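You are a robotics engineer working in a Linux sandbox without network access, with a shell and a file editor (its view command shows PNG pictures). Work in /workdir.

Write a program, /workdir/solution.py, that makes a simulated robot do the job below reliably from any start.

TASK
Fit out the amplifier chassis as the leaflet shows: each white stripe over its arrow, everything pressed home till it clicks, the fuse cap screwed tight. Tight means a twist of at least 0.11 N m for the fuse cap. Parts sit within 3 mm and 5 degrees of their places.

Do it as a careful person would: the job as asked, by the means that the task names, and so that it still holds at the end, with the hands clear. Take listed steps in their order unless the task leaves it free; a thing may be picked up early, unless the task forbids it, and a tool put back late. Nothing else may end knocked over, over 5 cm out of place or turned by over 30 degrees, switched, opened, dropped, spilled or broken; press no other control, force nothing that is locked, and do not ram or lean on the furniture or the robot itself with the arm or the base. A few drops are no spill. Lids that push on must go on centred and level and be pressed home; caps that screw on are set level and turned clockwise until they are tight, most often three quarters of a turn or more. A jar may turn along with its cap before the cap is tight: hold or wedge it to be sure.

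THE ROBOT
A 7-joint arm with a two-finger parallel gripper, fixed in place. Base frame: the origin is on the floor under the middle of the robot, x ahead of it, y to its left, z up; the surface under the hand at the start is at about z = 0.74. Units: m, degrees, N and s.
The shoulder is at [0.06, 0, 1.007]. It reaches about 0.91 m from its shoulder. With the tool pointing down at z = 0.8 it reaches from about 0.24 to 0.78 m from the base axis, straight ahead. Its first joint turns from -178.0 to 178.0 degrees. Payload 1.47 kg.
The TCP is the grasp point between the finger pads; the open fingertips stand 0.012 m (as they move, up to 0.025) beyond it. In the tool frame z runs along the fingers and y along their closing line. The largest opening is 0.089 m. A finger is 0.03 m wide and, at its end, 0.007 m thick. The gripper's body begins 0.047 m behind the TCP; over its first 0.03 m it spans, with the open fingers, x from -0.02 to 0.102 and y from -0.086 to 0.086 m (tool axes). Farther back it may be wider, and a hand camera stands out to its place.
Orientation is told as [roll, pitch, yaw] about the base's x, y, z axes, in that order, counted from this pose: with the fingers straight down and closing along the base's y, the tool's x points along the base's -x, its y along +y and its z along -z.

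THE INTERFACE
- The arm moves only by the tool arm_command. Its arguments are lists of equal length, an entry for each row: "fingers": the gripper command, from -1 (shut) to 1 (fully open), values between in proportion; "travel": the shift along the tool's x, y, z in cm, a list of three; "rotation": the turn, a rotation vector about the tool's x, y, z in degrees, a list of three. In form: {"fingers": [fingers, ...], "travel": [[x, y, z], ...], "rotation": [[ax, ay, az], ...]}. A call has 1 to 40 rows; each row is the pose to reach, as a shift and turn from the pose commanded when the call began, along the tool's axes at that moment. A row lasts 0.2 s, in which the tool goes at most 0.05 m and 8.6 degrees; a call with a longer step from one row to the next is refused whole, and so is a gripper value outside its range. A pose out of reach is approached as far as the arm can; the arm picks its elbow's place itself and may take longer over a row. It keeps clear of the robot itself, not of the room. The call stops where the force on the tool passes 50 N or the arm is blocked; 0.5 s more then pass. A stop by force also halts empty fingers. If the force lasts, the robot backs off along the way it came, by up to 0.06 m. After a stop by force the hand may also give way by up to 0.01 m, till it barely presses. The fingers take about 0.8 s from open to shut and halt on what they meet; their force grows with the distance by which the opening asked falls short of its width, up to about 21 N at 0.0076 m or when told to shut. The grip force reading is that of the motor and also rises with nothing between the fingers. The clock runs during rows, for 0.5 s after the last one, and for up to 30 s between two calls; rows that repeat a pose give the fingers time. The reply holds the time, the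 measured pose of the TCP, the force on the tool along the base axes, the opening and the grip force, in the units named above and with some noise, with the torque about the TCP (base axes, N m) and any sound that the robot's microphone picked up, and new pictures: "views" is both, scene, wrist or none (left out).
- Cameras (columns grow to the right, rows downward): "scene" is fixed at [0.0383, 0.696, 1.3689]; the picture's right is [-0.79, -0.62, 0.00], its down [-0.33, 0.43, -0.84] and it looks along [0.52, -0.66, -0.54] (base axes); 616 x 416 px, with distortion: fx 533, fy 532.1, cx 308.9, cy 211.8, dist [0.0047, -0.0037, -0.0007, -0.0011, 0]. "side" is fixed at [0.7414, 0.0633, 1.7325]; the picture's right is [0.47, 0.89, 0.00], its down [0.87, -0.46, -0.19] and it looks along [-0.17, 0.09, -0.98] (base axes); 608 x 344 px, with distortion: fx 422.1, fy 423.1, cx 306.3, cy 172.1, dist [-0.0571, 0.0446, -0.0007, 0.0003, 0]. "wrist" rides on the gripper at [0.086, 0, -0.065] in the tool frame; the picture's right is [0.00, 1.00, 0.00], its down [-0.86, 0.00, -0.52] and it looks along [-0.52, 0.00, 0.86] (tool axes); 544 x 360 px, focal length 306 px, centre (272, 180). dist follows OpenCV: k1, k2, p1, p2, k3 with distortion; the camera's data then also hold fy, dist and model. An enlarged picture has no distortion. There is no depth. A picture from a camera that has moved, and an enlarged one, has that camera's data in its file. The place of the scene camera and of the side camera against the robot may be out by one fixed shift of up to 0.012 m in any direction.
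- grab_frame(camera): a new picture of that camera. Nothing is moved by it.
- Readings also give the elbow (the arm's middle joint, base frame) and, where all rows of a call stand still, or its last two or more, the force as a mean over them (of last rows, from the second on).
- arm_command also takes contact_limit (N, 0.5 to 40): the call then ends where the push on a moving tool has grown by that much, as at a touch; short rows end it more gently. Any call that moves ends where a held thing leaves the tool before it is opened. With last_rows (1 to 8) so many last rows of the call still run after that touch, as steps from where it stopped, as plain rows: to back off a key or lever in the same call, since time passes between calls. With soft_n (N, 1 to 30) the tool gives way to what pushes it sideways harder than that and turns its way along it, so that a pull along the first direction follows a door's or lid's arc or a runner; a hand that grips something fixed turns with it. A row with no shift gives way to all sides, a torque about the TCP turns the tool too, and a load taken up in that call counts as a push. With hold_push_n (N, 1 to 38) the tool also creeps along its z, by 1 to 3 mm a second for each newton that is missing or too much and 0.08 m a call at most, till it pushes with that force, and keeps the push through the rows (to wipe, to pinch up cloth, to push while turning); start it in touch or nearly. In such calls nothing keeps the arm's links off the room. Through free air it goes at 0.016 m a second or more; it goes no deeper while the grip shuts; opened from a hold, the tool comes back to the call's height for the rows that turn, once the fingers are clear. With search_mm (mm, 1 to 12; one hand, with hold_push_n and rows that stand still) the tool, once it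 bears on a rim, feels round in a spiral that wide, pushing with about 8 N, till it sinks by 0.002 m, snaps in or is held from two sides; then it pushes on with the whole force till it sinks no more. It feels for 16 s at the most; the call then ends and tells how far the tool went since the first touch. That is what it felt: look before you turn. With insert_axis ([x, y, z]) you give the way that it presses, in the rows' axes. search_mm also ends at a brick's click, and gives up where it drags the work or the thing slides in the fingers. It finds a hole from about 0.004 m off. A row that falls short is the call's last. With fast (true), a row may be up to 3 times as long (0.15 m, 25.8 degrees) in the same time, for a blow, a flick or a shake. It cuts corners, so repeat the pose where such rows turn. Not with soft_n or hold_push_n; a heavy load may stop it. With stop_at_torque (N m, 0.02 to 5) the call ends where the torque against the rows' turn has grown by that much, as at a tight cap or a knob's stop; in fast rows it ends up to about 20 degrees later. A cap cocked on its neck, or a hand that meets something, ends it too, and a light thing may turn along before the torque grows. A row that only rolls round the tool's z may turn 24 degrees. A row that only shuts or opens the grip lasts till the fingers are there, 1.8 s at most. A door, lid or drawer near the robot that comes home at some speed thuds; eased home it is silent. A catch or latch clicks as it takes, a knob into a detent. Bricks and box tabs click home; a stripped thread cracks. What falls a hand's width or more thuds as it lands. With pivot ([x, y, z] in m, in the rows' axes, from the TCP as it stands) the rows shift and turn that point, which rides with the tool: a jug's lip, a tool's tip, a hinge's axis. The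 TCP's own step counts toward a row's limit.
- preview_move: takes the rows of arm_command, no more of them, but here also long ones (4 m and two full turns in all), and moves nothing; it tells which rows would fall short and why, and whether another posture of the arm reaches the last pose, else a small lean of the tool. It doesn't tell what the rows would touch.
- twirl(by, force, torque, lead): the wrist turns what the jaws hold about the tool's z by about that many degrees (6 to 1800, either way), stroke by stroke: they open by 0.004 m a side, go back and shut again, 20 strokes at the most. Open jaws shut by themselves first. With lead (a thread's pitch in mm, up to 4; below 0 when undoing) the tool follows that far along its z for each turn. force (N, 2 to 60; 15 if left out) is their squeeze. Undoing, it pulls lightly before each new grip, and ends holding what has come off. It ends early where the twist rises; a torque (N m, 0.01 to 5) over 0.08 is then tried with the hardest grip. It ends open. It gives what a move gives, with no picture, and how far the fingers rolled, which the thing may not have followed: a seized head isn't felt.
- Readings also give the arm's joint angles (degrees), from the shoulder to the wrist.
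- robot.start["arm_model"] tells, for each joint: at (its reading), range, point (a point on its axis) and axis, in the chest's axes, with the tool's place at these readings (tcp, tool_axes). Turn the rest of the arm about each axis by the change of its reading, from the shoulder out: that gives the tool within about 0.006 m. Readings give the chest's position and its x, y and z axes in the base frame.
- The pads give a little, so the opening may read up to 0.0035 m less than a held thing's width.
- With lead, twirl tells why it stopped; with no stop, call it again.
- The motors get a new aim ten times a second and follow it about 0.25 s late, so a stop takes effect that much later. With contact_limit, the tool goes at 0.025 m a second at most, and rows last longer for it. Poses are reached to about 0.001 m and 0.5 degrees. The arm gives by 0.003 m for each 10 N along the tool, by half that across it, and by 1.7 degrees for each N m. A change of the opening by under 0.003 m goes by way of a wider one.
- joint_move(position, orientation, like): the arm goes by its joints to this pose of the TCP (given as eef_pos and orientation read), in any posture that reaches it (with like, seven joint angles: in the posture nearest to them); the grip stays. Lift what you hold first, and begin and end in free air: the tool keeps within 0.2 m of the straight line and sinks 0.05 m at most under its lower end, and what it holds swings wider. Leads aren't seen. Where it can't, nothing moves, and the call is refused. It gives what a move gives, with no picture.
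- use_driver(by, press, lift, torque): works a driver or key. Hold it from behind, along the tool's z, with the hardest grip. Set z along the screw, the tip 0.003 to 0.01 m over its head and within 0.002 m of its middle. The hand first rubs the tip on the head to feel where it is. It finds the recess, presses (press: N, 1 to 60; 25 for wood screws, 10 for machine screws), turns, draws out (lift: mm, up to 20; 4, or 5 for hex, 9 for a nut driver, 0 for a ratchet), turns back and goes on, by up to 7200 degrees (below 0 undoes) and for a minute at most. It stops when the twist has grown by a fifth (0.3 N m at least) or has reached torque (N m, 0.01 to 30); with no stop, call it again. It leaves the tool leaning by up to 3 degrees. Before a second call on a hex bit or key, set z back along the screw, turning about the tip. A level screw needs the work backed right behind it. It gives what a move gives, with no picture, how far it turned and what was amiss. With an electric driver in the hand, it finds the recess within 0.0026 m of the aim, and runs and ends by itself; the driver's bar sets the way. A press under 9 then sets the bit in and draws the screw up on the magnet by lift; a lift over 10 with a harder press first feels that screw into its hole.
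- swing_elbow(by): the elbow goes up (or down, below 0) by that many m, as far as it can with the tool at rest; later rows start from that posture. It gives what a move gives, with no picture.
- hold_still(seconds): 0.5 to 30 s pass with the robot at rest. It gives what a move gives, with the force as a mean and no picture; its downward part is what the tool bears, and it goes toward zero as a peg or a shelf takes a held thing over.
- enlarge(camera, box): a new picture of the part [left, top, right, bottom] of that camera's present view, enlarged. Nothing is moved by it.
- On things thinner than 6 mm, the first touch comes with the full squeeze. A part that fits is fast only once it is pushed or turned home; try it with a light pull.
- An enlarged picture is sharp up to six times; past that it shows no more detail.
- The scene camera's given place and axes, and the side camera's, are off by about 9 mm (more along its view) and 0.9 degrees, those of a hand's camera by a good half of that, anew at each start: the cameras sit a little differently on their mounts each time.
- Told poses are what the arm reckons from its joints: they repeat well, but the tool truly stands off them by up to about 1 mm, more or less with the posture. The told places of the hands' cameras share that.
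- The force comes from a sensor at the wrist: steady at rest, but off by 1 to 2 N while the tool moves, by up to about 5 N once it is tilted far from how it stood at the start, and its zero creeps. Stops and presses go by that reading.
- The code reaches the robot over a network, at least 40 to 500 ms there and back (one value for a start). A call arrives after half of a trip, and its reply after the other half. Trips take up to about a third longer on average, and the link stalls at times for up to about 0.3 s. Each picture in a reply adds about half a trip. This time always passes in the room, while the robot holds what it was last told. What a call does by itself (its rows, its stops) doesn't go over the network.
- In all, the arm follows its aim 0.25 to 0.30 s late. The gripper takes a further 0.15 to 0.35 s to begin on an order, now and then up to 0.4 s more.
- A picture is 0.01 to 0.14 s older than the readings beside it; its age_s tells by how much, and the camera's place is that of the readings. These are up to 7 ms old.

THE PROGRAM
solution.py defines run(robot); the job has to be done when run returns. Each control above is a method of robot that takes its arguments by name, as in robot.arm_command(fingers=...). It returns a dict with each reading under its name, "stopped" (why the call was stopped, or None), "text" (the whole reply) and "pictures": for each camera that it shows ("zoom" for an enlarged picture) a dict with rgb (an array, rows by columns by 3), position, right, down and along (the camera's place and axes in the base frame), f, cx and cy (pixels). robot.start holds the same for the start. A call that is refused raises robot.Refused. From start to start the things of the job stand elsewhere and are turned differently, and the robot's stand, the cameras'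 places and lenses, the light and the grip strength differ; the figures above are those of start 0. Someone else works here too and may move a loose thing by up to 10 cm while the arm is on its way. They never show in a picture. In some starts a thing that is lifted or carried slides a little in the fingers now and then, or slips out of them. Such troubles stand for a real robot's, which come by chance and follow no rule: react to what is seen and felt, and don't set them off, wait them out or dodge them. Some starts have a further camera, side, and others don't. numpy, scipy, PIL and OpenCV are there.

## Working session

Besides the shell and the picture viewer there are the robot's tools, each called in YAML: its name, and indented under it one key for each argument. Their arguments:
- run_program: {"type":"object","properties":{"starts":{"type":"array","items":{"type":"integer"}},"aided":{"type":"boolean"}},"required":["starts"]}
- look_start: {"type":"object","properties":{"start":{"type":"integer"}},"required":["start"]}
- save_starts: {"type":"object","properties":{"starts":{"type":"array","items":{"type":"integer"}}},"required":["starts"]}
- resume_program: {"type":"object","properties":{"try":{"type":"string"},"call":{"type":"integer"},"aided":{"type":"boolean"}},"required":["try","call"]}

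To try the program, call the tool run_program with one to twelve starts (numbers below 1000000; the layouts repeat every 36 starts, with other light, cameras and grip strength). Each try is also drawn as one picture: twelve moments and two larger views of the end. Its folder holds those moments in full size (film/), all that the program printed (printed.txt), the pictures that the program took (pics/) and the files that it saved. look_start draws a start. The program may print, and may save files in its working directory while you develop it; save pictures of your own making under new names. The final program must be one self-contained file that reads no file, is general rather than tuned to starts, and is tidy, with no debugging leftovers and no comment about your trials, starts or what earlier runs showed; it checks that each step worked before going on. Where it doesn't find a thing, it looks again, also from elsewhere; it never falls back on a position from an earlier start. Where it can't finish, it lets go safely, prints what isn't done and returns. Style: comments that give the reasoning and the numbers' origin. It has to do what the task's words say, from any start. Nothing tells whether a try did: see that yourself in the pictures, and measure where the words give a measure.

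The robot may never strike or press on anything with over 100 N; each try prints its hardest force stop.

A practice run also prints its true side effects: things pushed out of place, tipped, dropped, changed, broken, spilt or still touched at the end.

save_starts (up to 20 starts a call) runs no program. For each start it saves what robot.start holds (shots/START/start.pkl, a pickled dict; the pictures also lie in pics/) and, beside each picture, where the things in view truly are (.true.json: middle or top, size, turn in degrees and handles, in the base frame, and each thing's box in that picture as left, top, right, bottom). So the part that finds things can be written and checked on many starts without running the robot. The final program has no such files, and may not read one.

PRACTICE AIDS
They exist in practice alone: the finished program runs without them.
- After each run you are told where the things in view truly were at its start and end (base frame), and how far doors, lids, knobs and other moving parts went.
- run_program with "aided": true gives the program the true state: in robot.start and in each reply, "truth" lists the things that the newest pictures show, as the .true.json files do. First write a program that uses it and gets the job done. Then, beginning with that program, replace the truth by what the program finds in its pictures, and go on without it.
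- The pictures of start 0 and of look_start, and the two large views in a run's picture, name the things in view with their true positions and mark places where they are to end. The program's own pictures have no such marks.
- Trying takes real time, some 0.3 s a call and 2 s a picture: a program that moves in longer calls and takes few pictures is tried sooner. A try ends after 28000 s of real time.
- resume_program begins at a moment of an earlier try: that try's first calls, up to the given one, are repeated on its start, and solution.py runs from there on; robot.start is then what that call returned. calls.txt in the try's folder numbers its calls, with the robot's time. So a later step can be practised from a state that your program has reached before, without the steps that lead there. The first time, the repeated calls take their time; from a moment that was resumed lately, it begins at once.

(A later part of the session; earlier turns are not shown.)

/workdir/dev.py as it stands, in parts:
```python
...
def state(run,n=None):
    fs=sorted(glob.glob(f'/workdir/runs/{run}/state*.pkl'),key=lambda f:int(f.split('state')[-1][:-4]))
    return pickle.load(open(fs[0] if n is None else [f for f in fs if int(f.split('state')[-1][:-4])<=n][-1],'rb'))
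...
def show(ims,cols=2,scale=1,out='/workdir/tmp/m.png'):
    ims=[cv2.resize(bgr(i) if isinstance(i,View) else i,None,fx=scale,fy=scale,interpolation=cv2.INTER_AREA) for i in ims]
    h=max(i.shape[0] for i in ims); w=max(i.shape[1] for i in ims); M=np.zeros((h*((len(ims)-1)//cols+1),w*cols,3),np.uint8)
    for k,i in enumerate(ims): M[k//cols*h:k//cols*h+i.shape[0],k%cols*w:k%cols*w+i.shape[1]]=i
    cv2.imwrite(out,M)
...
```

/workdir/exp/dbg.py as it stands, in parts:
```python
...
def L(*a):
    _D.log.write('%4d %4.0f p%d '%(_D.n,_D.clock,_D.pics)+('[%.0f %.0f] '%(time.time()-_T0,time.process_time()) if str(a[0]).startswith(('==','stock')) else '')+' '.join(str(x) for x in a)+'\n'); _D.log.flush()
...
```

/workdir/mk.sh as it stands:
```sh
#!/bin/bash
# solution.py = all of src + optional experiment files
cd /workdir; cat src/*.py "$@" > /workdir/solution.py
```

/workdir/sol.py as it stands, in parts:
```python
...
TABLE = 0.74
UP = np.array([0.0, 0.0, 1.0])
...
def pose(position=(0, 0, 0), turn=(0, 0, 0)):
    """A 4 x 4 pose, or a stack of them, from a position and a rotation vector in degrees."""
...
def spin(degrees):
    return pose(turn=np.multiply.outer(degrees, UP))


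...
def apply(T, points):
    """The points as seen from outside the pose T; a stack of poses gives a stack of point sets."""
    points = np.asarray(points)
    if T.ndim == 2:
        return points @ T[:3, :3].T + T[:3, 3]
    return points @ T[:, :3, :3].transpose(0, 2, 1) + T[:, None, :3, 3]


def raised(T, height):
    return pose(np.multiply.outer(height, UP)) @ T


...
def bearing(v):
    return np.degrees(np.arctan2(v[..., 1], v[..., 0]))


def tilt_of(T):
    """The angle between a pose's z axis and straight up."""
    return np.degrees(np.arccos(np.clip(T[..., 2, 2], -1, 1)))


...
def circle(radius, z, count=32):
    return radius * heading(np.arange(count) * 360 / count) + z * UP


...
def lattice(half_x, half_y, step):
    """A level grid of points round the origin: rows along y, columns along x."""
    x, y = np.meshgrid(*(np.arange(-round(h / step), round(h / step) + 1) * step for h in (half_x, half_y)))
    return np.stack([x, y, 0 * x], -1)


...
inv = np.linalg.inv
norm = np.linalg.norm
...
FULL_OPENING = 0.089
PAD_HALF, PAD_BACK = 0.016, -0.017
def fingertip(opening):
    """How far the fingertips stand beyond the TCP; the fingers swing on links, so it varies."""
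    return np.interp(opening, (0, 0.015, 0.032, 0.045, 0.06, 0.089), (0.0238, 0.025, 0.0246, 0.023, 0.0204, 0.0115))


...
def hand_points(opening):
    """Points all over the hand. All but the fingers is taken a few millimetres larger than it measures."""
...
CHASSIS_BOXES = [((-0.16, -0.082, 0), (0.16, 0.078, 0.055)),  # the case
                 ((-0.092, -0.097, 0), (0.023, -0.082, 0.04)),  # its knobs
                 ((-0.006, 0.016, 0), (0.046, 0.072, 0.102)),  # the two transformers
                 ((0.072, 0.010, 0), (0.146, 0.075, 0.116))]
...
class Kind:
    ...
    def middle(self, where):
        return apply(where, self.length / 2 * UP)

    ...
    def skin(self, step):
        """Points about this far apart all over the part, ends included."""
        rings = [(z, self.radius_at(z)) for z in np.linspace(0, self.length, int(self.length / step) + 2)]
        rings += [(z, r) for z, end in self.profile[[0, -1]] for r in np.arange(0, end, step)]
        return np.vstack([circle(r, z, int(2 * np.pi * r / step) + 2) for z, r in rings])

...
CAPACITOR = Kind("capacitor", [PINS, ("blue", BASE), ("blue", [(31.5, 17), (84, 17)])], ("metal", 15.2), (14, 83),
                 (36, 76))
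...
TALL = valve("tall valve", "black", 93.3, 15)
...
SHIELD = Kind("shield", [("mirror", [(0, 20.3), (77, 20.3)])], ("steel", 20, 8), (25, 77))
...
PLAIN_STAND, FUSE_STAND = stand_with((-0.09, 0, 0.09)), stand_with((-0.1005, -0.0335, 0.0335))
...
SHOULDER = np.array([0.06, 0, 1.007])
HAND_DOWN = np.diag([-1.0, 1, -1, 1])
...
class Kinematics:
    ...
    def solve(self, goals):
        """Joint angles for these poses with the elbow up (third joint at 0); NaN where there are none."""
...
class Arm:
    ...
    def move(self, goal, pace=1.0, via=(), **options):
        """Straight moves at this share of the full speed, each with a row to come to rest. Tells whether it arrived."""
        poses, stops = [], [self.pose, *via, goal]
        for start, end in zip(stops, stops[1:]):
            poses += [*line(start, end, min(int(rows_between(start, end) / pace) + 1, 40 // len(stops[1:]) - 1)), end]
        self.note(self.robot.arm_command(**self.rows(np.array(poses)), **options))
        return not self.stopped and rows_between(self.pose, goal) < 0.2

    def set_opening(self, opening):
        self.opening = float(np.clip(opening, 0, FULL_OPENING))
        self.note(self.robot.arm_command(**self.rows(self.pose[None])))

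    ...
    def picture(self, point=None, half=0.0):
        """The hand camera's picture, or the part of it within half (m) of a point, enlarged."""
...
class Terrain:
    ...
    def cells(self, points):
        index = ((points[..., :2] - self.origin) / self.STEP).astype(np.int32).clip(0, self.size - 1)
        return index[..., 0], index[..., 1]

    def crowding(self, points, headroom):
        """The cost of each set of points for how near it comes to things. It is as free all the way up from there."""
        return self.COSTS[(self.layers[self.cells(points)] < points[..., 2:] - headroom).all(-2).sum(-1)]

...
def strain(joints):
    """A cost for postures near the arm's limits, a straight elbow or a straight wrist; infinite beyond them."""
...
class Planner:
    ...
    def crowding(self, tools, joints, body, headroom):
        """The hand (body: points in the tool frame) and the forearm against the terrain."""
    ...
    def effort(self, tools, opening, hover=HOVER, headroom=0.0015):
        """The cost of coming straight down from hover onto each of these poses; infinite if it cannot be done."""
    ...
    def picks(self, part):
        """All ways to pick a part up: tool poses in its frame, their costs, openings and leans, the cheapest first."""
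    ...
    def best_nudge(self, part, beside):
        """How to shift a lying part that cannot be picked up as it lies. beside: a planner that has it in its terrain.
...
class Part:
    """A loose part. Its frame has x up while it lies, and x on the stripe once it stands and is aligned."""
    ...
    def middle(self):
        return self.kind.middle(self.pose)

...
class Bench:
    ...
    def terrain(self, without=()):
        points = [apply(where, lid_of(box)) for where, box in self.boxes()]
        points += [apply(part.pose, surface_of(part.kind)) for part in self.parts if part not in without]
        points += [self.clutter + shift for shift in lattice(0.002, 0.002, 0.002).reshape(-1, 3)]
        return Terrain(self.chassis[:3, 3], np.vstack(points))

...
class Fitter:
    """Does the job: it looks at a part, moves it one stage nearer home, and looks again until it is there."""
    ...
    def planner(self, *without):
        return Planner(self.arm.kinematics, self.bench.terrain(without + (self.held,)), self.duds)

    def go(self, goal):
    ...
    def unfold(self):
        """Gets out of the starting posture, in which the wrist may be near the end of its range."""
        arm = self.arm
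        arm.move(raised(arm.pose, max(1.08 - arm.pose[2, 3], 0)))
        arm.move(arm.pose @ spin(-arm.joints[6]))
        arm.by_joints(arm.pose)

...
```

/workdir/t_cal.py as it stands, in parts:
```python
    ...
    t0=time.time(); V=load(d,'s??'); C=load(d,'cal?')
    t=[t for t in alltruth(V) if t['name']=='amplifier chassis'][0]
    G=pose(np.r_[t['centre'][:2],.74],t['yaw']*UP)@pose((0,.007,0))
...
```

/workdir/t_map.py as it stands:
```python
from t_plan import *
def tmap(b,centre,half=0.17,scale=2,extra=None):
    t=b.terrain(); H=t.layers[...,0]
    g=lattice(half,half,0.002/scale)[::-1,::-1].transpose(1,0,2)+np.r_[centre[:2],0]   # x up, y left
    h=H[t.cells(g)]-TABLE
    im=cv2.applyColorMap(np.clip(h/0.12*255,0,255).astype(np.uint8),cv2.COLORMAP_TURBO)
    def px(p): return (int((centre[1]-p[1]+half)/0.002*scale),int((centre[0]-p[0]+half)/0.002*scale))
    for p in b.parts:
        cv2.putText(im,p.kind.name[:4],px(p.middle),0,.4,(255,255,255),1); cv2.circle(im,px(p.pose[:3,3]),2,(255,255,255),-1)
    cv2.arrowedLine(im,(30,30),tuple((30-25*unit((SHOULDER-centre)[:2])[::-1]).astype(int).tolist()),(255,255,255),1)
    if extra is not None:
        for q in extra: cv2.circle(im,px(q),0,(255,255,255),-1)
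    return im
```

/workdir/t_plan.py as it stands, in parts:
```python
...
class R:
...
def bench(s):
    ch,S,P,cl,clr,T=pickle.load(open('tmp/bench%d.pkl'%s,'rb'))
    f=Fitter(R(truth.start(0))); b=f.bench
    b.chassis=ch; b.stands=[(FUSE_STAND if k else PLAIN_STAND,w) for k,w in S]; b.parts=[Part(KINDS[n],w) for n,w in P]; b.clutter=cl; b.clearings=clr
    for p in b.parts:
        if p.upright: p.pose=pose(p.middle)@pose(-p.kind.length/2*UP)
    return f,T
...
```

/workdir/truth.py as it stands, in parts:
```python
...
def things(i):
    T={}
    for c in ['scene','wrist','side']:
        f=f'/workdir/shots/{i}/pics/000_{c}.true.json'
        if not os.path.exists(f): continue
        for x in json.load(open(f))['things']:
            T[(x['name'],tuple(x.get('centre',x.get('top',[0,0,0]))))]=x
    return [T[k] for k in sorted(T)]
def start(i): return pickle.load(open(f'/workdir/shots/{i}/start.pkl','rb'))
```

```bash
cd /workdir
cat > t_hard.py <<'E'
from t_map import *
def load_state(run,n=10**6):
    st=state(run,n); f=Fitter(R(truth.start(0))); b=f.bench
    b.chassis=st['chassis']; b.stands=[(FUSE_STAND if k else PLAIN_STAND,w) for k,w in st['stands']]
    for nm,P,al,pr,fi in st['parts']:
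        p=Part(KINDS[nm],P); p.aligned,p.pressed,p.fitted=al,pr,fi; b.parts.append(p)
    b.clutter=st['clutter'].astype(float); b.clearings=st['clearings']; return f
HARD={737:(TALL,(.508,.46)),751:(TALL,(.8,.391)),745:(CAPACITOR,(.903,.204)),749:(CAPACITOR,(.341,-.695))}
def hard(s,n=10**6):
    f=load_state('022_start%d'%s,n); k,xy=HARD[s]
    return f,min((p for p in f.bench.parts if p.kind is k),key=lambda p:norm(p.middle[:2]-xy))
E
./px <<'E'
from t_hard import *
ims=[]
for s in HARD:
    f,p=hard(s); L=inv(f.bench.chassis)@p.pose
    print(s,p.kind.name,'r %.3f'%norm((p.middle-SHOULDER)[:2]),'in chassis',apply(inv(f.bench.chassis),p.middle).round(3),'axis %.0f'%bearing(L[:3,2]),'robot at',apply(inv(f.bench.chassis),SHOULDER).round(2))
    ims.append(tmap(f.bench,p.middle,0.2,2))
show(ims,4,0.85)
E
```

```text
737 tall valve r 0.644 in chassis [0.037 0.116 0.015] axis -165 robot at [ 0.05 -0.53  0.27]
751 tall valve r 0.837 in chassis [0.042 0.123 0.014] axis 12 robot at [-0.2  -0.68  0.27]
745 capacitor r 0.868 in chassis [-0.262 -0.088  0.017] axis -30 robot at [0.28 0.59 0.27]
749 capacitor r 0.750 in chassis [0.095 0.121 0.017] axis -154 robot at [-0.18 -0.58  0.27]
```

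View /workdir/tmp/m.png

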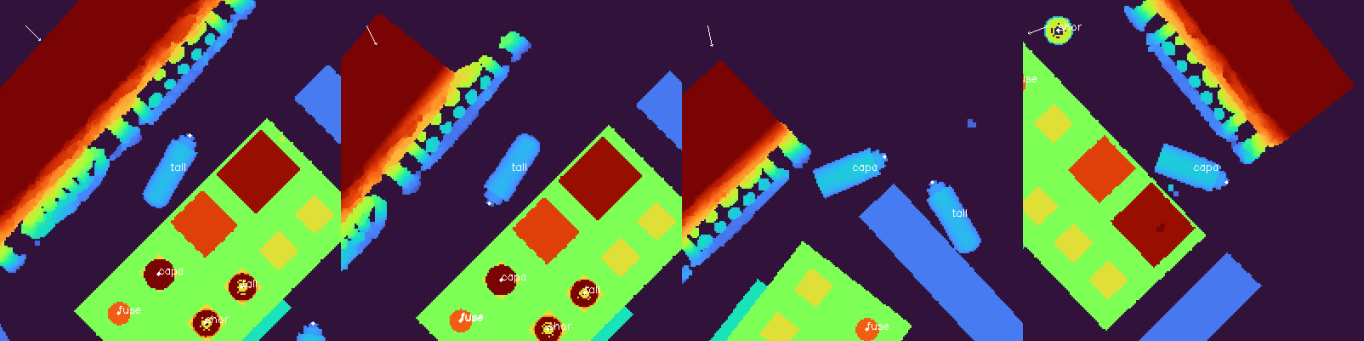

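```bash
cd /workdir && ./px <<'E'
from t_hard import *
rng=np.random.default_rng(0)
for s in HARD:
    f,p=hard(s,70); k=p.kind; pl=f.planner(p); pk=pl.picks(p); ch=f.bench.chassis
    print(s,'picks',len(pk[0]),pk[1][:3],pk[3][:3],'nudge',pl.best_nudge(p,f.planner())[0])
    # rich pinch: point on axis, lean about closing line, spin about axis, yaw slant
    N=60000
    h=rng.uniform(0.004,k.length-0.006,N); lean=rng.uniform(-70,70,N); sp=rng.uniform(-40,40,N); yaw=rng.uniform(-50,50,N); flip=rng.integers(0,2,N)*180; deep=rng.uniform(0.002,0.013,N)
    ax=bearing(p.pose[:3,2]); pt=apply(p.pose,np.outer(h,UP))
    Rm=spin(ax+yaw+flip)@pose(turn=np.outer(sp,(1,0,0)))@pose(turn=np.outer(-lean,(0,1,0)))@spin(180)@HAND_DOWN
    for lo,hi,op in ((0,10,k.width+.008),(10,30,k.width+.022),(30,50,k.width+.045)):
        m=np.flatnonzero((abs(yaw)>=lo)&(abs(yaw)<hi))
        tipz=fingertip(op); cx=np.sign(-Rm[m,2,0])*(PAD_HALF-.003)*(abs(lean[m])>8)
        anchor=np.c_[cx,0*cx,tipz-deep[m]]
        T=pose(pt[m])@Rm[m]@pose(-anchor)
        c=pl.effort(T,op,0.03); ok=np.argsort(c)[:3]
        print('  slant',lo,hi,'feasible',np.isfinite(c).sum(),'<6:',(c<6).sum(),['c%.1f h%.0f lean%.0f sp%.0f yaw%.0f d%.0f'%(c[i],h[m][i]*1e3,lean[m][i],sp[m][i],yaw[m][i],deep[m][i]*1e3) for i in ok if np.isfinite(c[i])])
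E
```

```text
737 picks 0 [] [] nudge inf
  slant 0 10 feasible 0 <6: 0 []
  slant 10 30 feasible 0 <6: 0 []
  slant 30 50 feasible 0 <6: 0 []
751 picks 0 [] [] nudge inf
  slant 0 10 feasible 0 <6: 0 []
  slant 10 30 feasible 0 <6: 0 []
  slant 30 50 feasible 0 <6: 0 []
745 picks 0 [] [] nudge inf
  slant 0 10 feasible 0 <6: 0 []
  slant 10 30 feasible 0 <6: 0 []
  slant 30 50 feasible 0 <6: 0 []
749 picks 0 [] [] nudge inf
  slant 0 10 feasible 0 <6: 0 []
  slant 10 30 feasible 0 <6: 0 []
  slant 30 50 feasible 0 <6: 0 []
```

```bash
cd /workdir && ./px <<'E'
from t_hard import *
ims=[]
for s in (737,751,749):
    f,p=hard(s,70); b=f.bench; ch=b.chassis
    C=apply(inv(ch),b.clutter); x0=apply(inv(ch),p.middle)[0]; C=C[abs(C[:,0]-x0)<.06]
    im=np.full((420,520,3),255,np.uint8); px=lambda y,z:(int(40+y*1500),int(400-z*1500))
    for q in C: cv2.circle(im,px(q[1],q[2]),0,(0,0,255),-1)
    for lo,hi in CHASSIS_BOXES[:4]: cv2.rectangle(im,px(lo[1],lo[2]),px(hi[1],hi[2]),(0,0,0),1)
    for q in apply(inv(ch)@p.pose,p.kind.skin(.005)): cv2.circle(im,px(q[1],q[2]),0,(255,0,0),-1)
    for y in np.arange(0,.31,.05): cv2.putText(im,'%.2f'%y,px(y,-.01),0,.35,(0,0,0),1)
    ims.append(im)
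    T=[t for t in truth.things(s%36) if t['name']=='leaflet']; print(T and {k:v for k,v in T[0].items() if k!='box'}, T and apply(inv(ch),T[0]['centre']))
print([{k:v for k,v in t.items() if k!='box'} for t in truth.things(0) if t['name'] in('leaflet','amplifier chassis')])
show(ims,3,0.85)
E
```

```text
[] []
[] []
[] []
[{'name': 'amplifier chassis', 'centre': [0.56, 0.103, 0.798], 'size': [0.32, 0.174, 0.116], 'yaw': -90.0, 'tilt': 0, 'foot_top_z': [0.74, 0.856]}]
```

View /workdir/tmp/m.png

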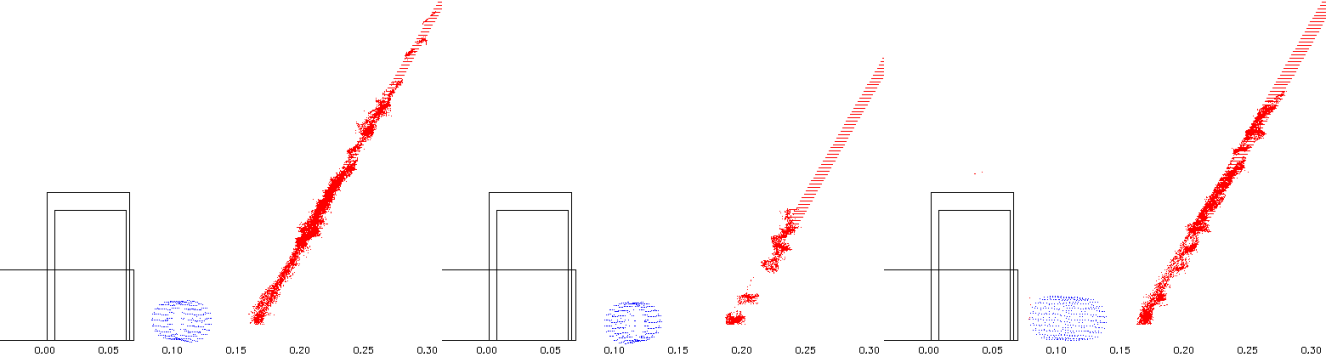

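```bash
cd /workdir && cat > t_push.py <<'E'
from t_hard import *
rng=np.random.default_rng(0)
def attitudes(n,maxlean=60):
    lean=maxlean*np.sqrt(rng.uniform(0,1,n)); az=rng.uniform(0,360,n); roll=rng.uniform(0,360,n)
    return spin(az)@pose(turn=np.outer(-lean,(0,1,0)))@spin(roll)@HAND_DOWN
def eff(pl,tools,body,headroom=.0015):
    costs=np.full(len(tools),np.inf)
    rest=np.concatenate([ix[np.isfinite(pl.terrain.crowding(apply(tools[ix],body[::7]),headroom))] for ix in np.array_split(np.arange(len(tools)),len(tools)//2000+1)])
    if not len(rest): return costs
    J=pl.kinematics.solve(tools[rest]); costs[rest]=strain(J); fine=np.isfinite(costs[rest])
    if fine.any(): costs[rest[fine]]+=pl.crowding(tools[rest[fine]],J[fine],body,headroom)
    return costs
if __name__=='__main__':
  for tool in ('tip','shield'):
    ims=[]
    for s in HARD:
        f,p=hard(s,70); pl=f.planner(p); ch=f.bench.chassis
        A=attitudes(500)
        if tool=='tip':
            body=hand_points(0); tip=np.array([0,0,fingertip(0)])
            P=A@pose(-tip); low=apply(P,body)[...,2].min(1); P=raised(P,0.010-low)
        else:
            gl=rng.choice([0,0,20,-20,40,-40],len(A))
        G=lattice(.10,.10,.0125).reshape(-1,3)+p.middle*(1,1,0)+TABLE*UP
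        im=tmap(f.bench,p.middle,0.16,2)
        for g in G:
            if pl.terrain.layers[pl.terrain.cells(g)][0]>TABLE+.01: continue
            if tool=='tip': c=eff(pl,pose(g)@P,body).min()
            else:
                c=np.inf
                for l in (0,30,-30):
                    grip=inv(pose(.063*UP)@HAND_DOWN@pose(turn=(0,l,0))@pose((0,0,-.008)))
                    body=np.vstack([hand_points(.04),apply(grip,SHIELD.skin(.01))])
                    P=A[:250]@pose(-grip[:3,3]); low=apply(P,body)[...,2].min(1); P=raised(P,0.008-low)
                    P=P[tilt_of(P@grip)<40]
                    c=min(c,eff(pl,pose(g)@P,body).min())
            u=(int((p.middle[1]-g[1]+.16)/.001),int((p.middle[0]-g[0]+.16)/.001))
            if np.isfinite(c): cv2.circle(im,u,3,(255,255,255) if c<4.5 else (0,160,255),-1)
        ims.append(im)
    show(ims,4,1,'/workdir/tmp/%s.png'%tool)
  cv2.imwrite('/workdir/tmp/m.png',np.vstack([cv2.imread('/workdir/tmp/%s.png'%t) for t in('tip','shield')]))
E
time python t_push.py
```

```text
real	1m40.478s
user	1m40.431s
sys	0m0.208s
```

View /workdir/tmp/m.png

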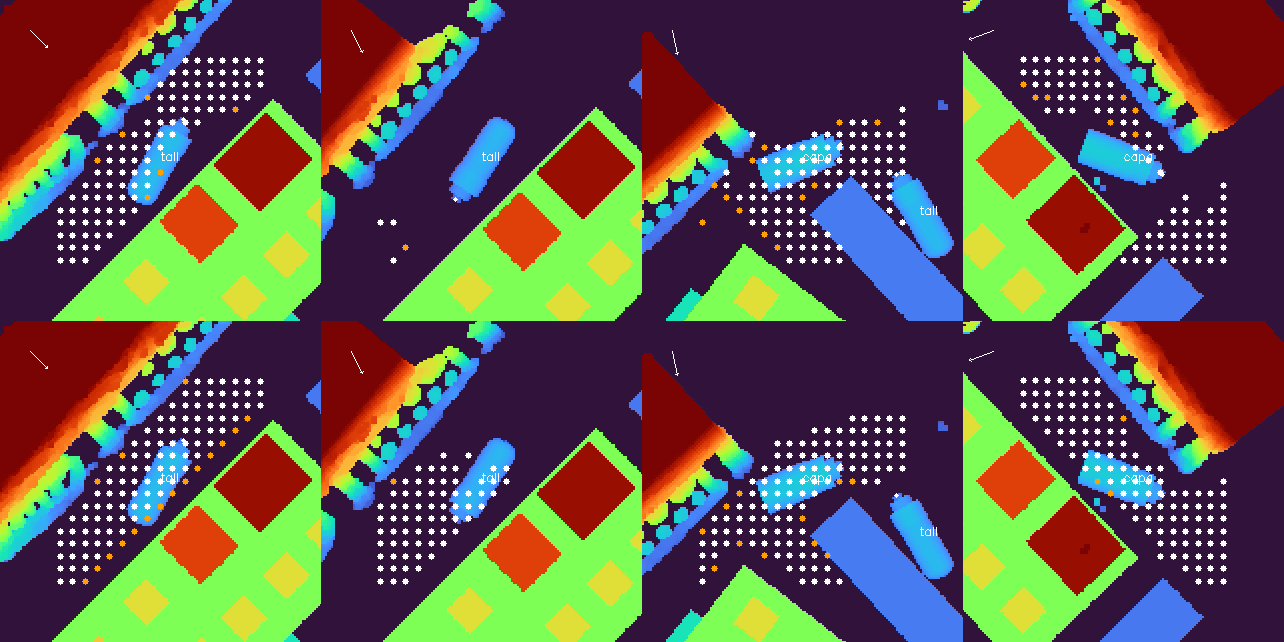

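```bash
cd /workdir && cat > exp/drag.py <<'E'

def run(robot):
    f=Fitter(robot); arm=f.arm; b=f.bench
    T=robot.start['truth']; c=[t for t in T if t['name']=='amplifier chassis'][0]
    b.chassis=pose((*c['centre'][:2],TABLE))@spin(c['yaw'])@pose((0,.009,0))
    f.unfold()
    top=b.chassis@pose((.02,.044,.102))
    pl=f.planner()
    tools=np.array([top@spin(a)@pose((0,0,-.008))@HAND_DOWN for a in (0,180)])
    cs=pl.effort(raised(tools,.03),FULL_OPENING); print(cs); tool=tools[cs.argmin()]
    f.go(raised(tool,.06)); arm.picture(); arm.move(tool,.1,contact_limit=5); print(arm.stopped)
    arm.set_opening(0); print('width',arm.width,arm.force); arm.picture()
    for k in range(8):
        arm.move(pose(-.004*b.chassis[:3,1])@arm.pose,.03,contact_limit=30); print(((arm.pose-tool)[:3,3]@b.chassis[:3,:3]*1e3).round(1),(arm.force@b.chassis[:3,:3]).round(1),arm.stopped,round(arm.width,4))
        if arm.stopped: break
    arm.set_opening(FULL_OPENING); arm.move(raised(arm.pose,.08),.3); arm.picture()
E
./mk.sh exp/drag.py; ./px <<'E'
from t_hard import *
for s in HARD:
    f,p=hard(s,70); ch=f.bench.chassis
    print(s,[(q.kind.name[:5],(apply(inv(ch),q.middle)[:2]*1e3).round().astype(int).tolist(),int(tilt_of(q.pose))) for q in f.bench.parts if norm((q.middle-ch[:3,3])[:2])<.27],[(apply(inv(ch),w[:3,3])[:2]*1e3).round().tolist() for k,w in f.bench.stands])
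E
```

```text
737 [('shiel', [82, -187], 0), ('recti', [-5, -156], 89), ('fuse ', [-17, -222], 2), ('short', [-191, -152], 0), ('tall ', [37, 116], 89)] [[228.0, -62.0], [-282.0, 46.0]]
751 [('capac', [43, -169], 91), ('recti', [-144, -205], 90), ('short', [115, -162], 0), ('tall ', [-49, -176], 89), ('short', [-201, -93], 0), ('tall ', [42, 123], 88)] [[228.0, -62.0], [-267.0, -82.0]]
745 [('shiel', [-87, 164], 0), ('short', [31, 174], 0), ('short', [46, 223], 0), ('recti', [180, 153], 91)] [[-229.0, 90.0], [232.0, 25.0]]
749 [('recti', [-67, -171], 90), ('tall ', [-185, -169], 91), ('tall ', [130, -162], 89), ('short', [-133, 119], 0), ('capac', [95, 121], 88)] [[224.0, -51.0], [-254.0, -117.0]]
```

run_program:
  starts: [737]
  aided: true

```text
start 737: the program ran to its end; ended at 39 s after 19 calls; force stops 0; side effects: none; picture: runs/023_start737/film.png
truly, at the start (base frame, m): amplifier chassis middle [0.394, 0.398, 0.798], turned -45.0 degrees; fuse middle [0.149, 0.584, 0.759], turned 122.0 degrees; short valve middle [0.617, 0.22, 0.776], turned -37.0 degrees; short valve middle [0.158, 0.432, 0.776], turned -115.0 degrees; tall valve middle [0.508, 0.46, 0.756], turned -120.0 degrees; tall valve middle [0.551, 0.094, 0.756], turned -130.0 degrees; rectifier valve middle [0.286, 0.298, 0.756], turned -98.0 degrees; capacitor can middle [0.426, 0.05, 0.757], turned 74.0 degrees; valve shield middle [0.326, 0.215, 0.779], turned -144.0 degrees; fuse cap middle [0.231, 0.26, 0.752], turned -77.0 degrees; valve stand middle [0.518, 0.199, 0.749], turned -45.0 degrees
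truly, at the end (base frame, m): amplifier chassis middle [0.377, 0.381, 0.798], turned -46.0 degrees; fuse middle [0.149, 0.584, 0.759], turned 122.0 degrees; short valve middle [0.617, 0.22, 0.776], turned -37.0 degrees; short valve middle [0.158, 0.432, 0.776], turned -115.0 degrees; tall valve middle [0.508, 0.46, 0.756], turned -120.0 degrees; tall valve middle [0.551, 0.094, 0.756], turned -130.0 degrees; rectifier valve middle [0.286, 0.298, 0.756], turned -98.0 degrees; capacitor can middle [0.426, 0.05, 0.757], turned 74.0 degrees; valve shield middle [0.326, 0.215, 0.779], turned -144.0 degrees; fuse cap middle [0.231, 0.26, 0.752], turned -77.0 degrees; leaflet middle [0.606, 0.573, 0.873], turned -42.0 degrees; valve stand middle [0.518, 0.199, 0.749], turned -45.0 degrees; valve stand middle [0.234, 0.637, 0.749], turned -58.0 degrees
[0. 0.]
None
width 0.0538 [ 2.7  2.7 -0.1]
[-0.3  1.8  0.4] [-0.  13.  -0.2] None 0.0538
[0.3 1.1 0.4] [-1.  21.6 -1.6] None 0.0538
[ 0.8 -3.2  0.5] [ 0.2 22.4 -1.7] None 0.0538
[ 1.1 -7.   0.7] [ 0.5 23.1 -1.7] None 0.0538
[  1.2 -10.6   1. ] [ 2.3 24.  -1.1] None 0.0538
[  1.  -13.9   1.2] [ 0.1 23.8 -2.3] None 0.0538
[  0.5 -20.5   1.2] [-0.  17.1 -0.2] None 0.0538
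[  1.1 -22.8   1.5] [ 0.4 22.  -1.6] None 0.0538
```

```bash
cd /workdir && ls && wc -l src/* && cat mk.sh && cat src/a_base.py src/b_model.py
```

```text
_x.py
ba.py
dev.py
exp
explib.py
lg
log.txt
mk.sh
mont.py
mp.py
ov.py
pics
px
runs
shots
showg.py
sol.py
solution.py
src
st.py
start0
sub.py
t_bench.py
t_cal.py
t_col.py
t_dbg.py
t_fit.py
t_geo.py
t_grip.py
t_grip2.py
t_hard.py
t_map.py
t_plan.py
t_push.py
t_rel.py
t_s2.py
t_search.py
t_str.py
tmp
tools_montage.py
truth.py
  120 src/a_base.py
  152 src/b_model.py
  156 src/c_view.py
  241 src/d_part.py
   86 src/d_relief.py
  159 src/e_arm.py
  262 src/f_plan.py
  163 src/g_bench.py
  417 src/h_job.py
 1756 total
#!/bin/bash
# solution.py = all of src + optional experiment files
cd /workdir; cat src/*.py "$@" > /workdir/solution.py
import functools
import itertools
import re

import cv2
import numpy as np
from scipy import ndimage
from scipy.optimize import least_squares
from scipy.spatial import KDTree
from scipy.spatial.transform import Rotation

TABLE = 0.74
UP = np.array([0.0, 0.0, 1.0])


# ---------------------------------------------------------------- geometry

def unit(v):
    v = np.asarray(v, float)
    return v / np.maximum(np.linalg.norm(v, axis=-1, keepdims=True), 1e-12)


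def pose(position=(0, 0, 0), turn=(0, 0, 0)):
    """A 4 x 4 pose, or a stack of them, from a position and a rotation vector in degrees."""
    position, turn = np.broadcast_arrays(np.array(position, float), np.array(turn, float))
    T = np.tile(np.eye(4), turn.shape[:-1] + (1, 1))
    T[..., :3, :3] = Rotation.from_rotvec(np.radians(turn).reshape(-1, 3)).as_matrix().reshape(turn.shape + (3,))
    T[..., :3, 3] = position
    return T


def spin(degrees):
    return pose(turn=np.multiply.outer(degrees, UP))


def frame(origin, z, x=(0.8, 0.6, 0.01)):
    """The pose with this origin and z axis whose x axis is nearest to x."""
    z = unit(z)
    y = unit(np.cross(z, x))
    T = np.eye(4)
    T[:3] = np.c_[np.cross(y, z), y, z, origin]
    return T


def turn_of(T):
    return Rotation.from_matrix(T[..., :3, :3]).as_rotvec(degrees=True)


def apply(T, points):
    """The points as seen from outside the pose T; a stack of poses gives a stack of point sets."""
    points = np.asarray(points)
    if T.ndim == 2:
        return points @ T[:3, :3].T + T[:3, 3]
    return points @ T[:, :3, :3].transpose(0, 2, 1) + T[:, None, :3, 3]


def raised(T, height):
    return pose(np.multiply.outer(height, UP)) @ T


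def heading(degrees):
    angle = np.radians(degrees)
    return np.stack([np.cos(angle), np.sin(angle), 0 * angle], -1)


def bearing(v):
    return np.degrees(np.arctan2(v[..., 1], v[..., 0]))


def tilt_of(T):
    """The angle between a pose's z axis and straight up."""
    return np.degrees(np.arccos(np.clip(T[..., 2, 2], -1, 1)))


def wrap(degrees):
    return (degrees + 180) % 360 - 180


def circle(radius, z, count=32):
    return radius * heading(np.arange(count) * 360 / count) + z * UP


def corners(low, high):
    return np.array(list(itertools.product(*zip(low, high))))


def box_skin(box, step):
    """Points at most this far apart on all faces of a box, given by its low and high corner."""
    sides = [np.linspace(low, high, int((high - low) / step) + 2) for low, high in zip(*box)]
    points = np.stack(np.meshgrid(*sides), -1).reshape(-1, 3)
    return points[((points == box[0]) | (points == box[1])).any(1)]


def box_distance(where, box, points):
    local = apply(inv(where), points)
    return norm(local - np.clip(local, *box), axis=-1)


def lattice(half_x, half_y, step):
    """A level grid of points round the origin: rows along y, columns along x."""
    x, y = np.meshgrid(*(np.arange(-round(h / step), round(h / step) + 1) * step for h in (half_x, half_y)))
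    return np.stack([x, y, 0 * x], -1)


def ramp(value, zero, one):
    return np.clip((value - zero) / (one - zero), 0, 1)


def vertex(before, at, after):
    """Where the parabola through three neighbouring values peaks, in steps from the middle one."""
    return np.clip(0.5 * (before - after) / np.minimum(before - 2 * at + after, -1e-9), -0.5, 0.5)


def best_of(entries):
    """The entry whose first item is greatest."""
    return max(entries, key=lambda entry: entry[0])


inv = np.linalg.inv
norm = np.linalg.norm


# ---------------------------------------------------------------- the hand

# The hand camera in the tool frame: at the told place, looking 31 degrees in towards the fingers.
CAMERA = frame((0.086, 0, -0.065), (-0.5156, 0, 0.8568), (0, 1, 0))
FULL_OPENING = 0.089
PAD_HALF, PAD_BACK = 0.016, -0.017


def fingertip(opening):
    """How far the fingertips stand beyond the TCP; the fingers swing on links, so it varies."""
    return np.interp(opening, (0, 0.015, 0.032, 0.045, 0.06, 0.089), (0.0238, 0.025, 0.0246, 0.023, 0.0204, 0.0115))


def finger_boxes(opening):
    """Both fingers as boxes (low corner, high corner) in the tool frame: tip, shank and knuckle."""
    y, tip = opening / 2, fingertip(opening)
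    one = [((-PAD_HALF, y, tip - 0.009), (PAD_HALF, y + 0.007, tip)),
           ((-PAD_HALF, y, tip - 0.042), (PAD_HALF, y + 0.0135, tip - 0.009)),
           ((-PAD_HALF, y + 0.003, tip - 0.058), (PAD_HALF, y + 0.018, tip - 0.040))]
    return one + [((low[0], -high[1], low[2]), (high[0], -low[1], high[2])) for low, high in one]


def hand_points(opening):
    """Points all over the hand. All but the fingers is taken a few millimetres larger than it measures."""
    body = [((-0.027, -0.056, -0.075), (0.027, 0.056, -0.046)),  # the palm
            ((-0.040, -0.056, -0.160), (0.040, 0.056, -0.075)),
            ((-0.061, -0.030, -0.124), (-0.040, 0.030, -0.078)),  # the plug on its back
            ((0.067, -0.018, -0.103), (0.113, 0.018, -0.057)),  # the camera and its bracket
            ((0.040, -0.014, -0.135), (0.075, 0.014, -0.088))]
    wrist = ((-0.048, -0.048, -0.29), (0.048, 0.048, -0.16))
    # Each finger hangs on links that run out to a corner and from there back to the body.
    corner = [np.interp(opening, (0, 0.032, 0.06, 0.089), way) for way in ((0.06, 0.072, 0.082, 0.091),
                                                                          (-0.04, -0.046, -0.056, -0.068))]
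    link = np.vstack([np.linspace((opening / 2 + 0.018, -0.022), corner, 8), np.linspace(corner, (0.06, -0.11), 6)])
    links = [[(x, side * y, z) for y, z in link] for x in (-0.013, 0, 0.013) for side in (-1, 1)]
    return np.vstack([box_skin(box, 0.008) for box in finger_boxes(opening)] + [box_skin(box, 0.018) for box in body]
                     + [box_skin(wrist, 0.03)] + links)


# ---------------------------------------------------------------- the work

# The chassis frame: origin on the table under its middle, x to the right as seen from the knobs, y to the
# back. All sizes here were measured by triangulation with the hand camera. Every arrow points along -y.
SOCKET_TOP = 0.072
SOCKETS = np.array([(x, y, SOCKET_TOP) for x, y in
                    [(-0.058, 0.04), (-0.125, -0.04), (-0.06, -0.04), (0, -0.04), (0.06, -0.04), (0.12, -0.04)]])
HOLDER = np.array([-0.125, 0.04, 0.0775])
CHASSIS_BOXES = [((-0.16, -0.082, 0), (0.16, 0.078, 0.055)),  # the case
                 ((-0.092, -0.097, 0), (0.023, -0.082, 0.04)),  # its knobs
                 ((-0.006, 0.016, 0), (0.046, 0.072, 0.102)),  # the two transformers
                 ((0.072, 0.010, 0), (0.146, 0.075, 0.116))]
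CHASSIS_BOXES += [((x - 0.016, y - 0.016, 0), (x + 0.016, y + 0.016, z)) for x, y, z in SOCKETS]
CHASSIS_BOXES += [(HOLDER * (1, 1, 0) - (0.009, 0.009, 0), HOLDER + (0.009, 0.009, 0))]

# The frame of a wooden stand is in its top face, with y along it.
STAND_HALF, STAND_TOP = (0.027, 0.135), 0.018
STAND_BOX = ((-STAND_HALF[0], -STAND_HALF[1], -STAND_TOP), (*STAND_HALF, 0))


class Kind:
    """A kind of part. All are round about their z axis, with the origin at the foot.

    bands: from the foot up, each a colour and its outline as (height, radius) pairs in mm.
    top: the colour seen from above, and the radii (mm) of the flat circles there.
    grip: the stretch of heights (mm) that the pads may hold.
    stripe: a stretch of heights (mm) over which it bears a white stripe, which is then on its +x side.
    """

    def __init__(self, name, bands, top, grip, stripe=()):
        self.name, self.keyed, self.grip, self.stripe = name, bool(stripe), np.array(grip) / 1000, np.array(stripe) / 1000
        self.bands = [(colour, np.array(outline) / 1000) for colour, outline in bands]
        self.top, *self.discs = top[0], *(radius / 1000 for radius in top[1:])
        self.profile = np.vstack([outline for _, outline in self.bands])
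        self.length, self.radius = self.profile.max(0)
        self.width = 2 * self.radius
        # The edges that show in a picture are the silhouettes of these point sets.
        shapes = [outline[:2] if colour == "pins" else outline for colour, outline in self.bands]
        shapes += [[(self.length, radius)] for radius in self.discs]
        self.shapes = [np.vstack([circle(r, z, 48) for z, r in outline]) for outline in shapes]

    def radius_at(self, height):
        return np.interp(height, *self.profile.T, left=0, right=0)

    def middle(self, where):
        return apply(where, self.length / 2 * UP)

    def distance(self, where, points):
        """How far points are outside the cylinder round the part."""
        local = apply(inv(where), points)
        sideways, along = norm(local[..., :2], axis=-1) - self.radius, abs(local[..., 2] - self.length / 2) - self.length / 2
        return np.hypot(np.maximum(sideways, 0), np.maximum(along, 0))

    def skin(self, step):
        """Points about this far apart all over the part, ends included."""
        rings = [(z, self.radius_at(z)) for z in np.linspace(0, self.length, int(self.length / step) + 2)]
        rings += [(z, r) for z, end in self.profile[[0, -1]] for r in np.arange(0, end, step)]
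        return np.vstack([circle(r, z, int(2 * np.pi * r / step) + 2) for z, r in rings])

    def foot_height(self, tilt):
        """How high the foot is over a level surface on which the part rests at this tilt."""
        return (self.profile @ (-np.cos(np.radians(tilt)), np.sin(np.radians(tilt)))).max()


def valve(name, colour, length, radius):
    glass = [(31.5, radius), (length - 10, radius), (length - 6, radius - 1.3)]
    dome = [glass[-1], (length - 3, 0.7 * radius), (length - 1, 0.42 * radius), (length, 1)]
    bands = [PINS, (colour, BASE), ("glass", glass), ("mirror", dome)]
    return Kind(name, bands, ("dome",), (14, length - 9), (16, 28))


PINS = ("pins", [(0, 4), (3.9, 4), (4, 10), (13.5, 10)])
BASE, PIN_LENGTH = [(13.5, 16), (31.5, 16)], 0.0135
FUSE = Kind("fuse", [("mirror", [(0, 3.2), (6, 3.2)]), ("white", [(6, 3), (26, 3)]), ("mirror", [(26, 3.2), (32, 3.2)])],
            ("metal", 3.2), (20, 32))
CAP = Kind("fuse cap", [("shade", [(0, 12.5), (24.5, 12.5)])], ("slate", 12.5), (6, 24.5))
CAPACITOR = Kind("capacitor", [PINS, ("blue", BASE), ("blue", [(31.5, 17), (84, 17)])], ("metal", 15.2), (14, 83),
                 (36, 76))
SHORT = valve("short valve", "red", 71.3, 14.5)
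TALL = valve("tall valve", "black", 93.3, 15)
RECTIFIER = valve("rectifier", "yellow", 83.3, 15)
SHIELD = Kind("shield", [("mirror", [(0, 20.3), (77, 20.3)])], ("steel", 20, 8), (25, 77))


def stand_with(holes):
    """A stand is fitted to pictures like a part, as a flat thing that consists of its edges alone."""
    kind = Kind("stand", [("wood", [(0, 11)])], ("wood",), (0, 0))
    kind.holes = np.outer(holes, (0, 1, 0))
    kind.shapes = [corners(*STAND_BOX), corners(*STAND_BOX) * (1, 1, 0)] + list(kind.shapes[0] + kind.holes[:, None])
    return kind


# One stand is divided into three places, the other into four, of which the last is a small hole for the fuse.
PLAIN_STAND, FUSE_STAND = stand_with((-0.09, 0, 0.09)), stand_with((-0.1005, -0.0335, 0.0335))
FUSE_IN_STAND = pose((0, 0.1005, -0.015))

# Colours as ranges of brightness, greenness and warmth (see tones) relative to the mat. They cover 95 % of what
# each surface was measured to show under warm, cool, bright and dim light.
COLOURS = {"red": ((-1.6, 0.7), (-2, -0.25), (0.5, 3)),
           "yellow": ((-1, 1.1), (0.12, 2), (0.85, 3)),
           "blue": ((-1, 0.8), (-0.4, -0.03), (-3, -0.4)),
           "black": ((-2.5, 0.15), (-0.2, -0.075), (-0.05, 0.2)),
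           "shade": ((-3, -0.7), (-0.2, 0.05), (-0.1, 0.3)),
           "slate": ((-0.8, 0.45), (-0.2, -0.085), (0, 0.12)),
           "glass": ((-0.05, 0.55), (-0.16, -0.065), (0.03, 0.25)),
           "dome": ((-0.9, 0.8), (-0.2, -0.1), (-0.4, 0.05)),
           "steel": ((0.3, 2), (-0.2, -0.07), (-0.3, 0.25)),
           "metal": ((-0.5, 2), (-0.2, -0.07), (-0.3, 0.3)),
           "white": ((0.4, 2), (-0.15, -0.06), (-0.1, 0.26)),
           "wood": ((-0.6, 1.2), (-0.07, 0.12), (0.42, 0.8)),
           "mat": ((-1.5, 0.4), (-0.035, 0.08), (-0.12, 0.12))}
```

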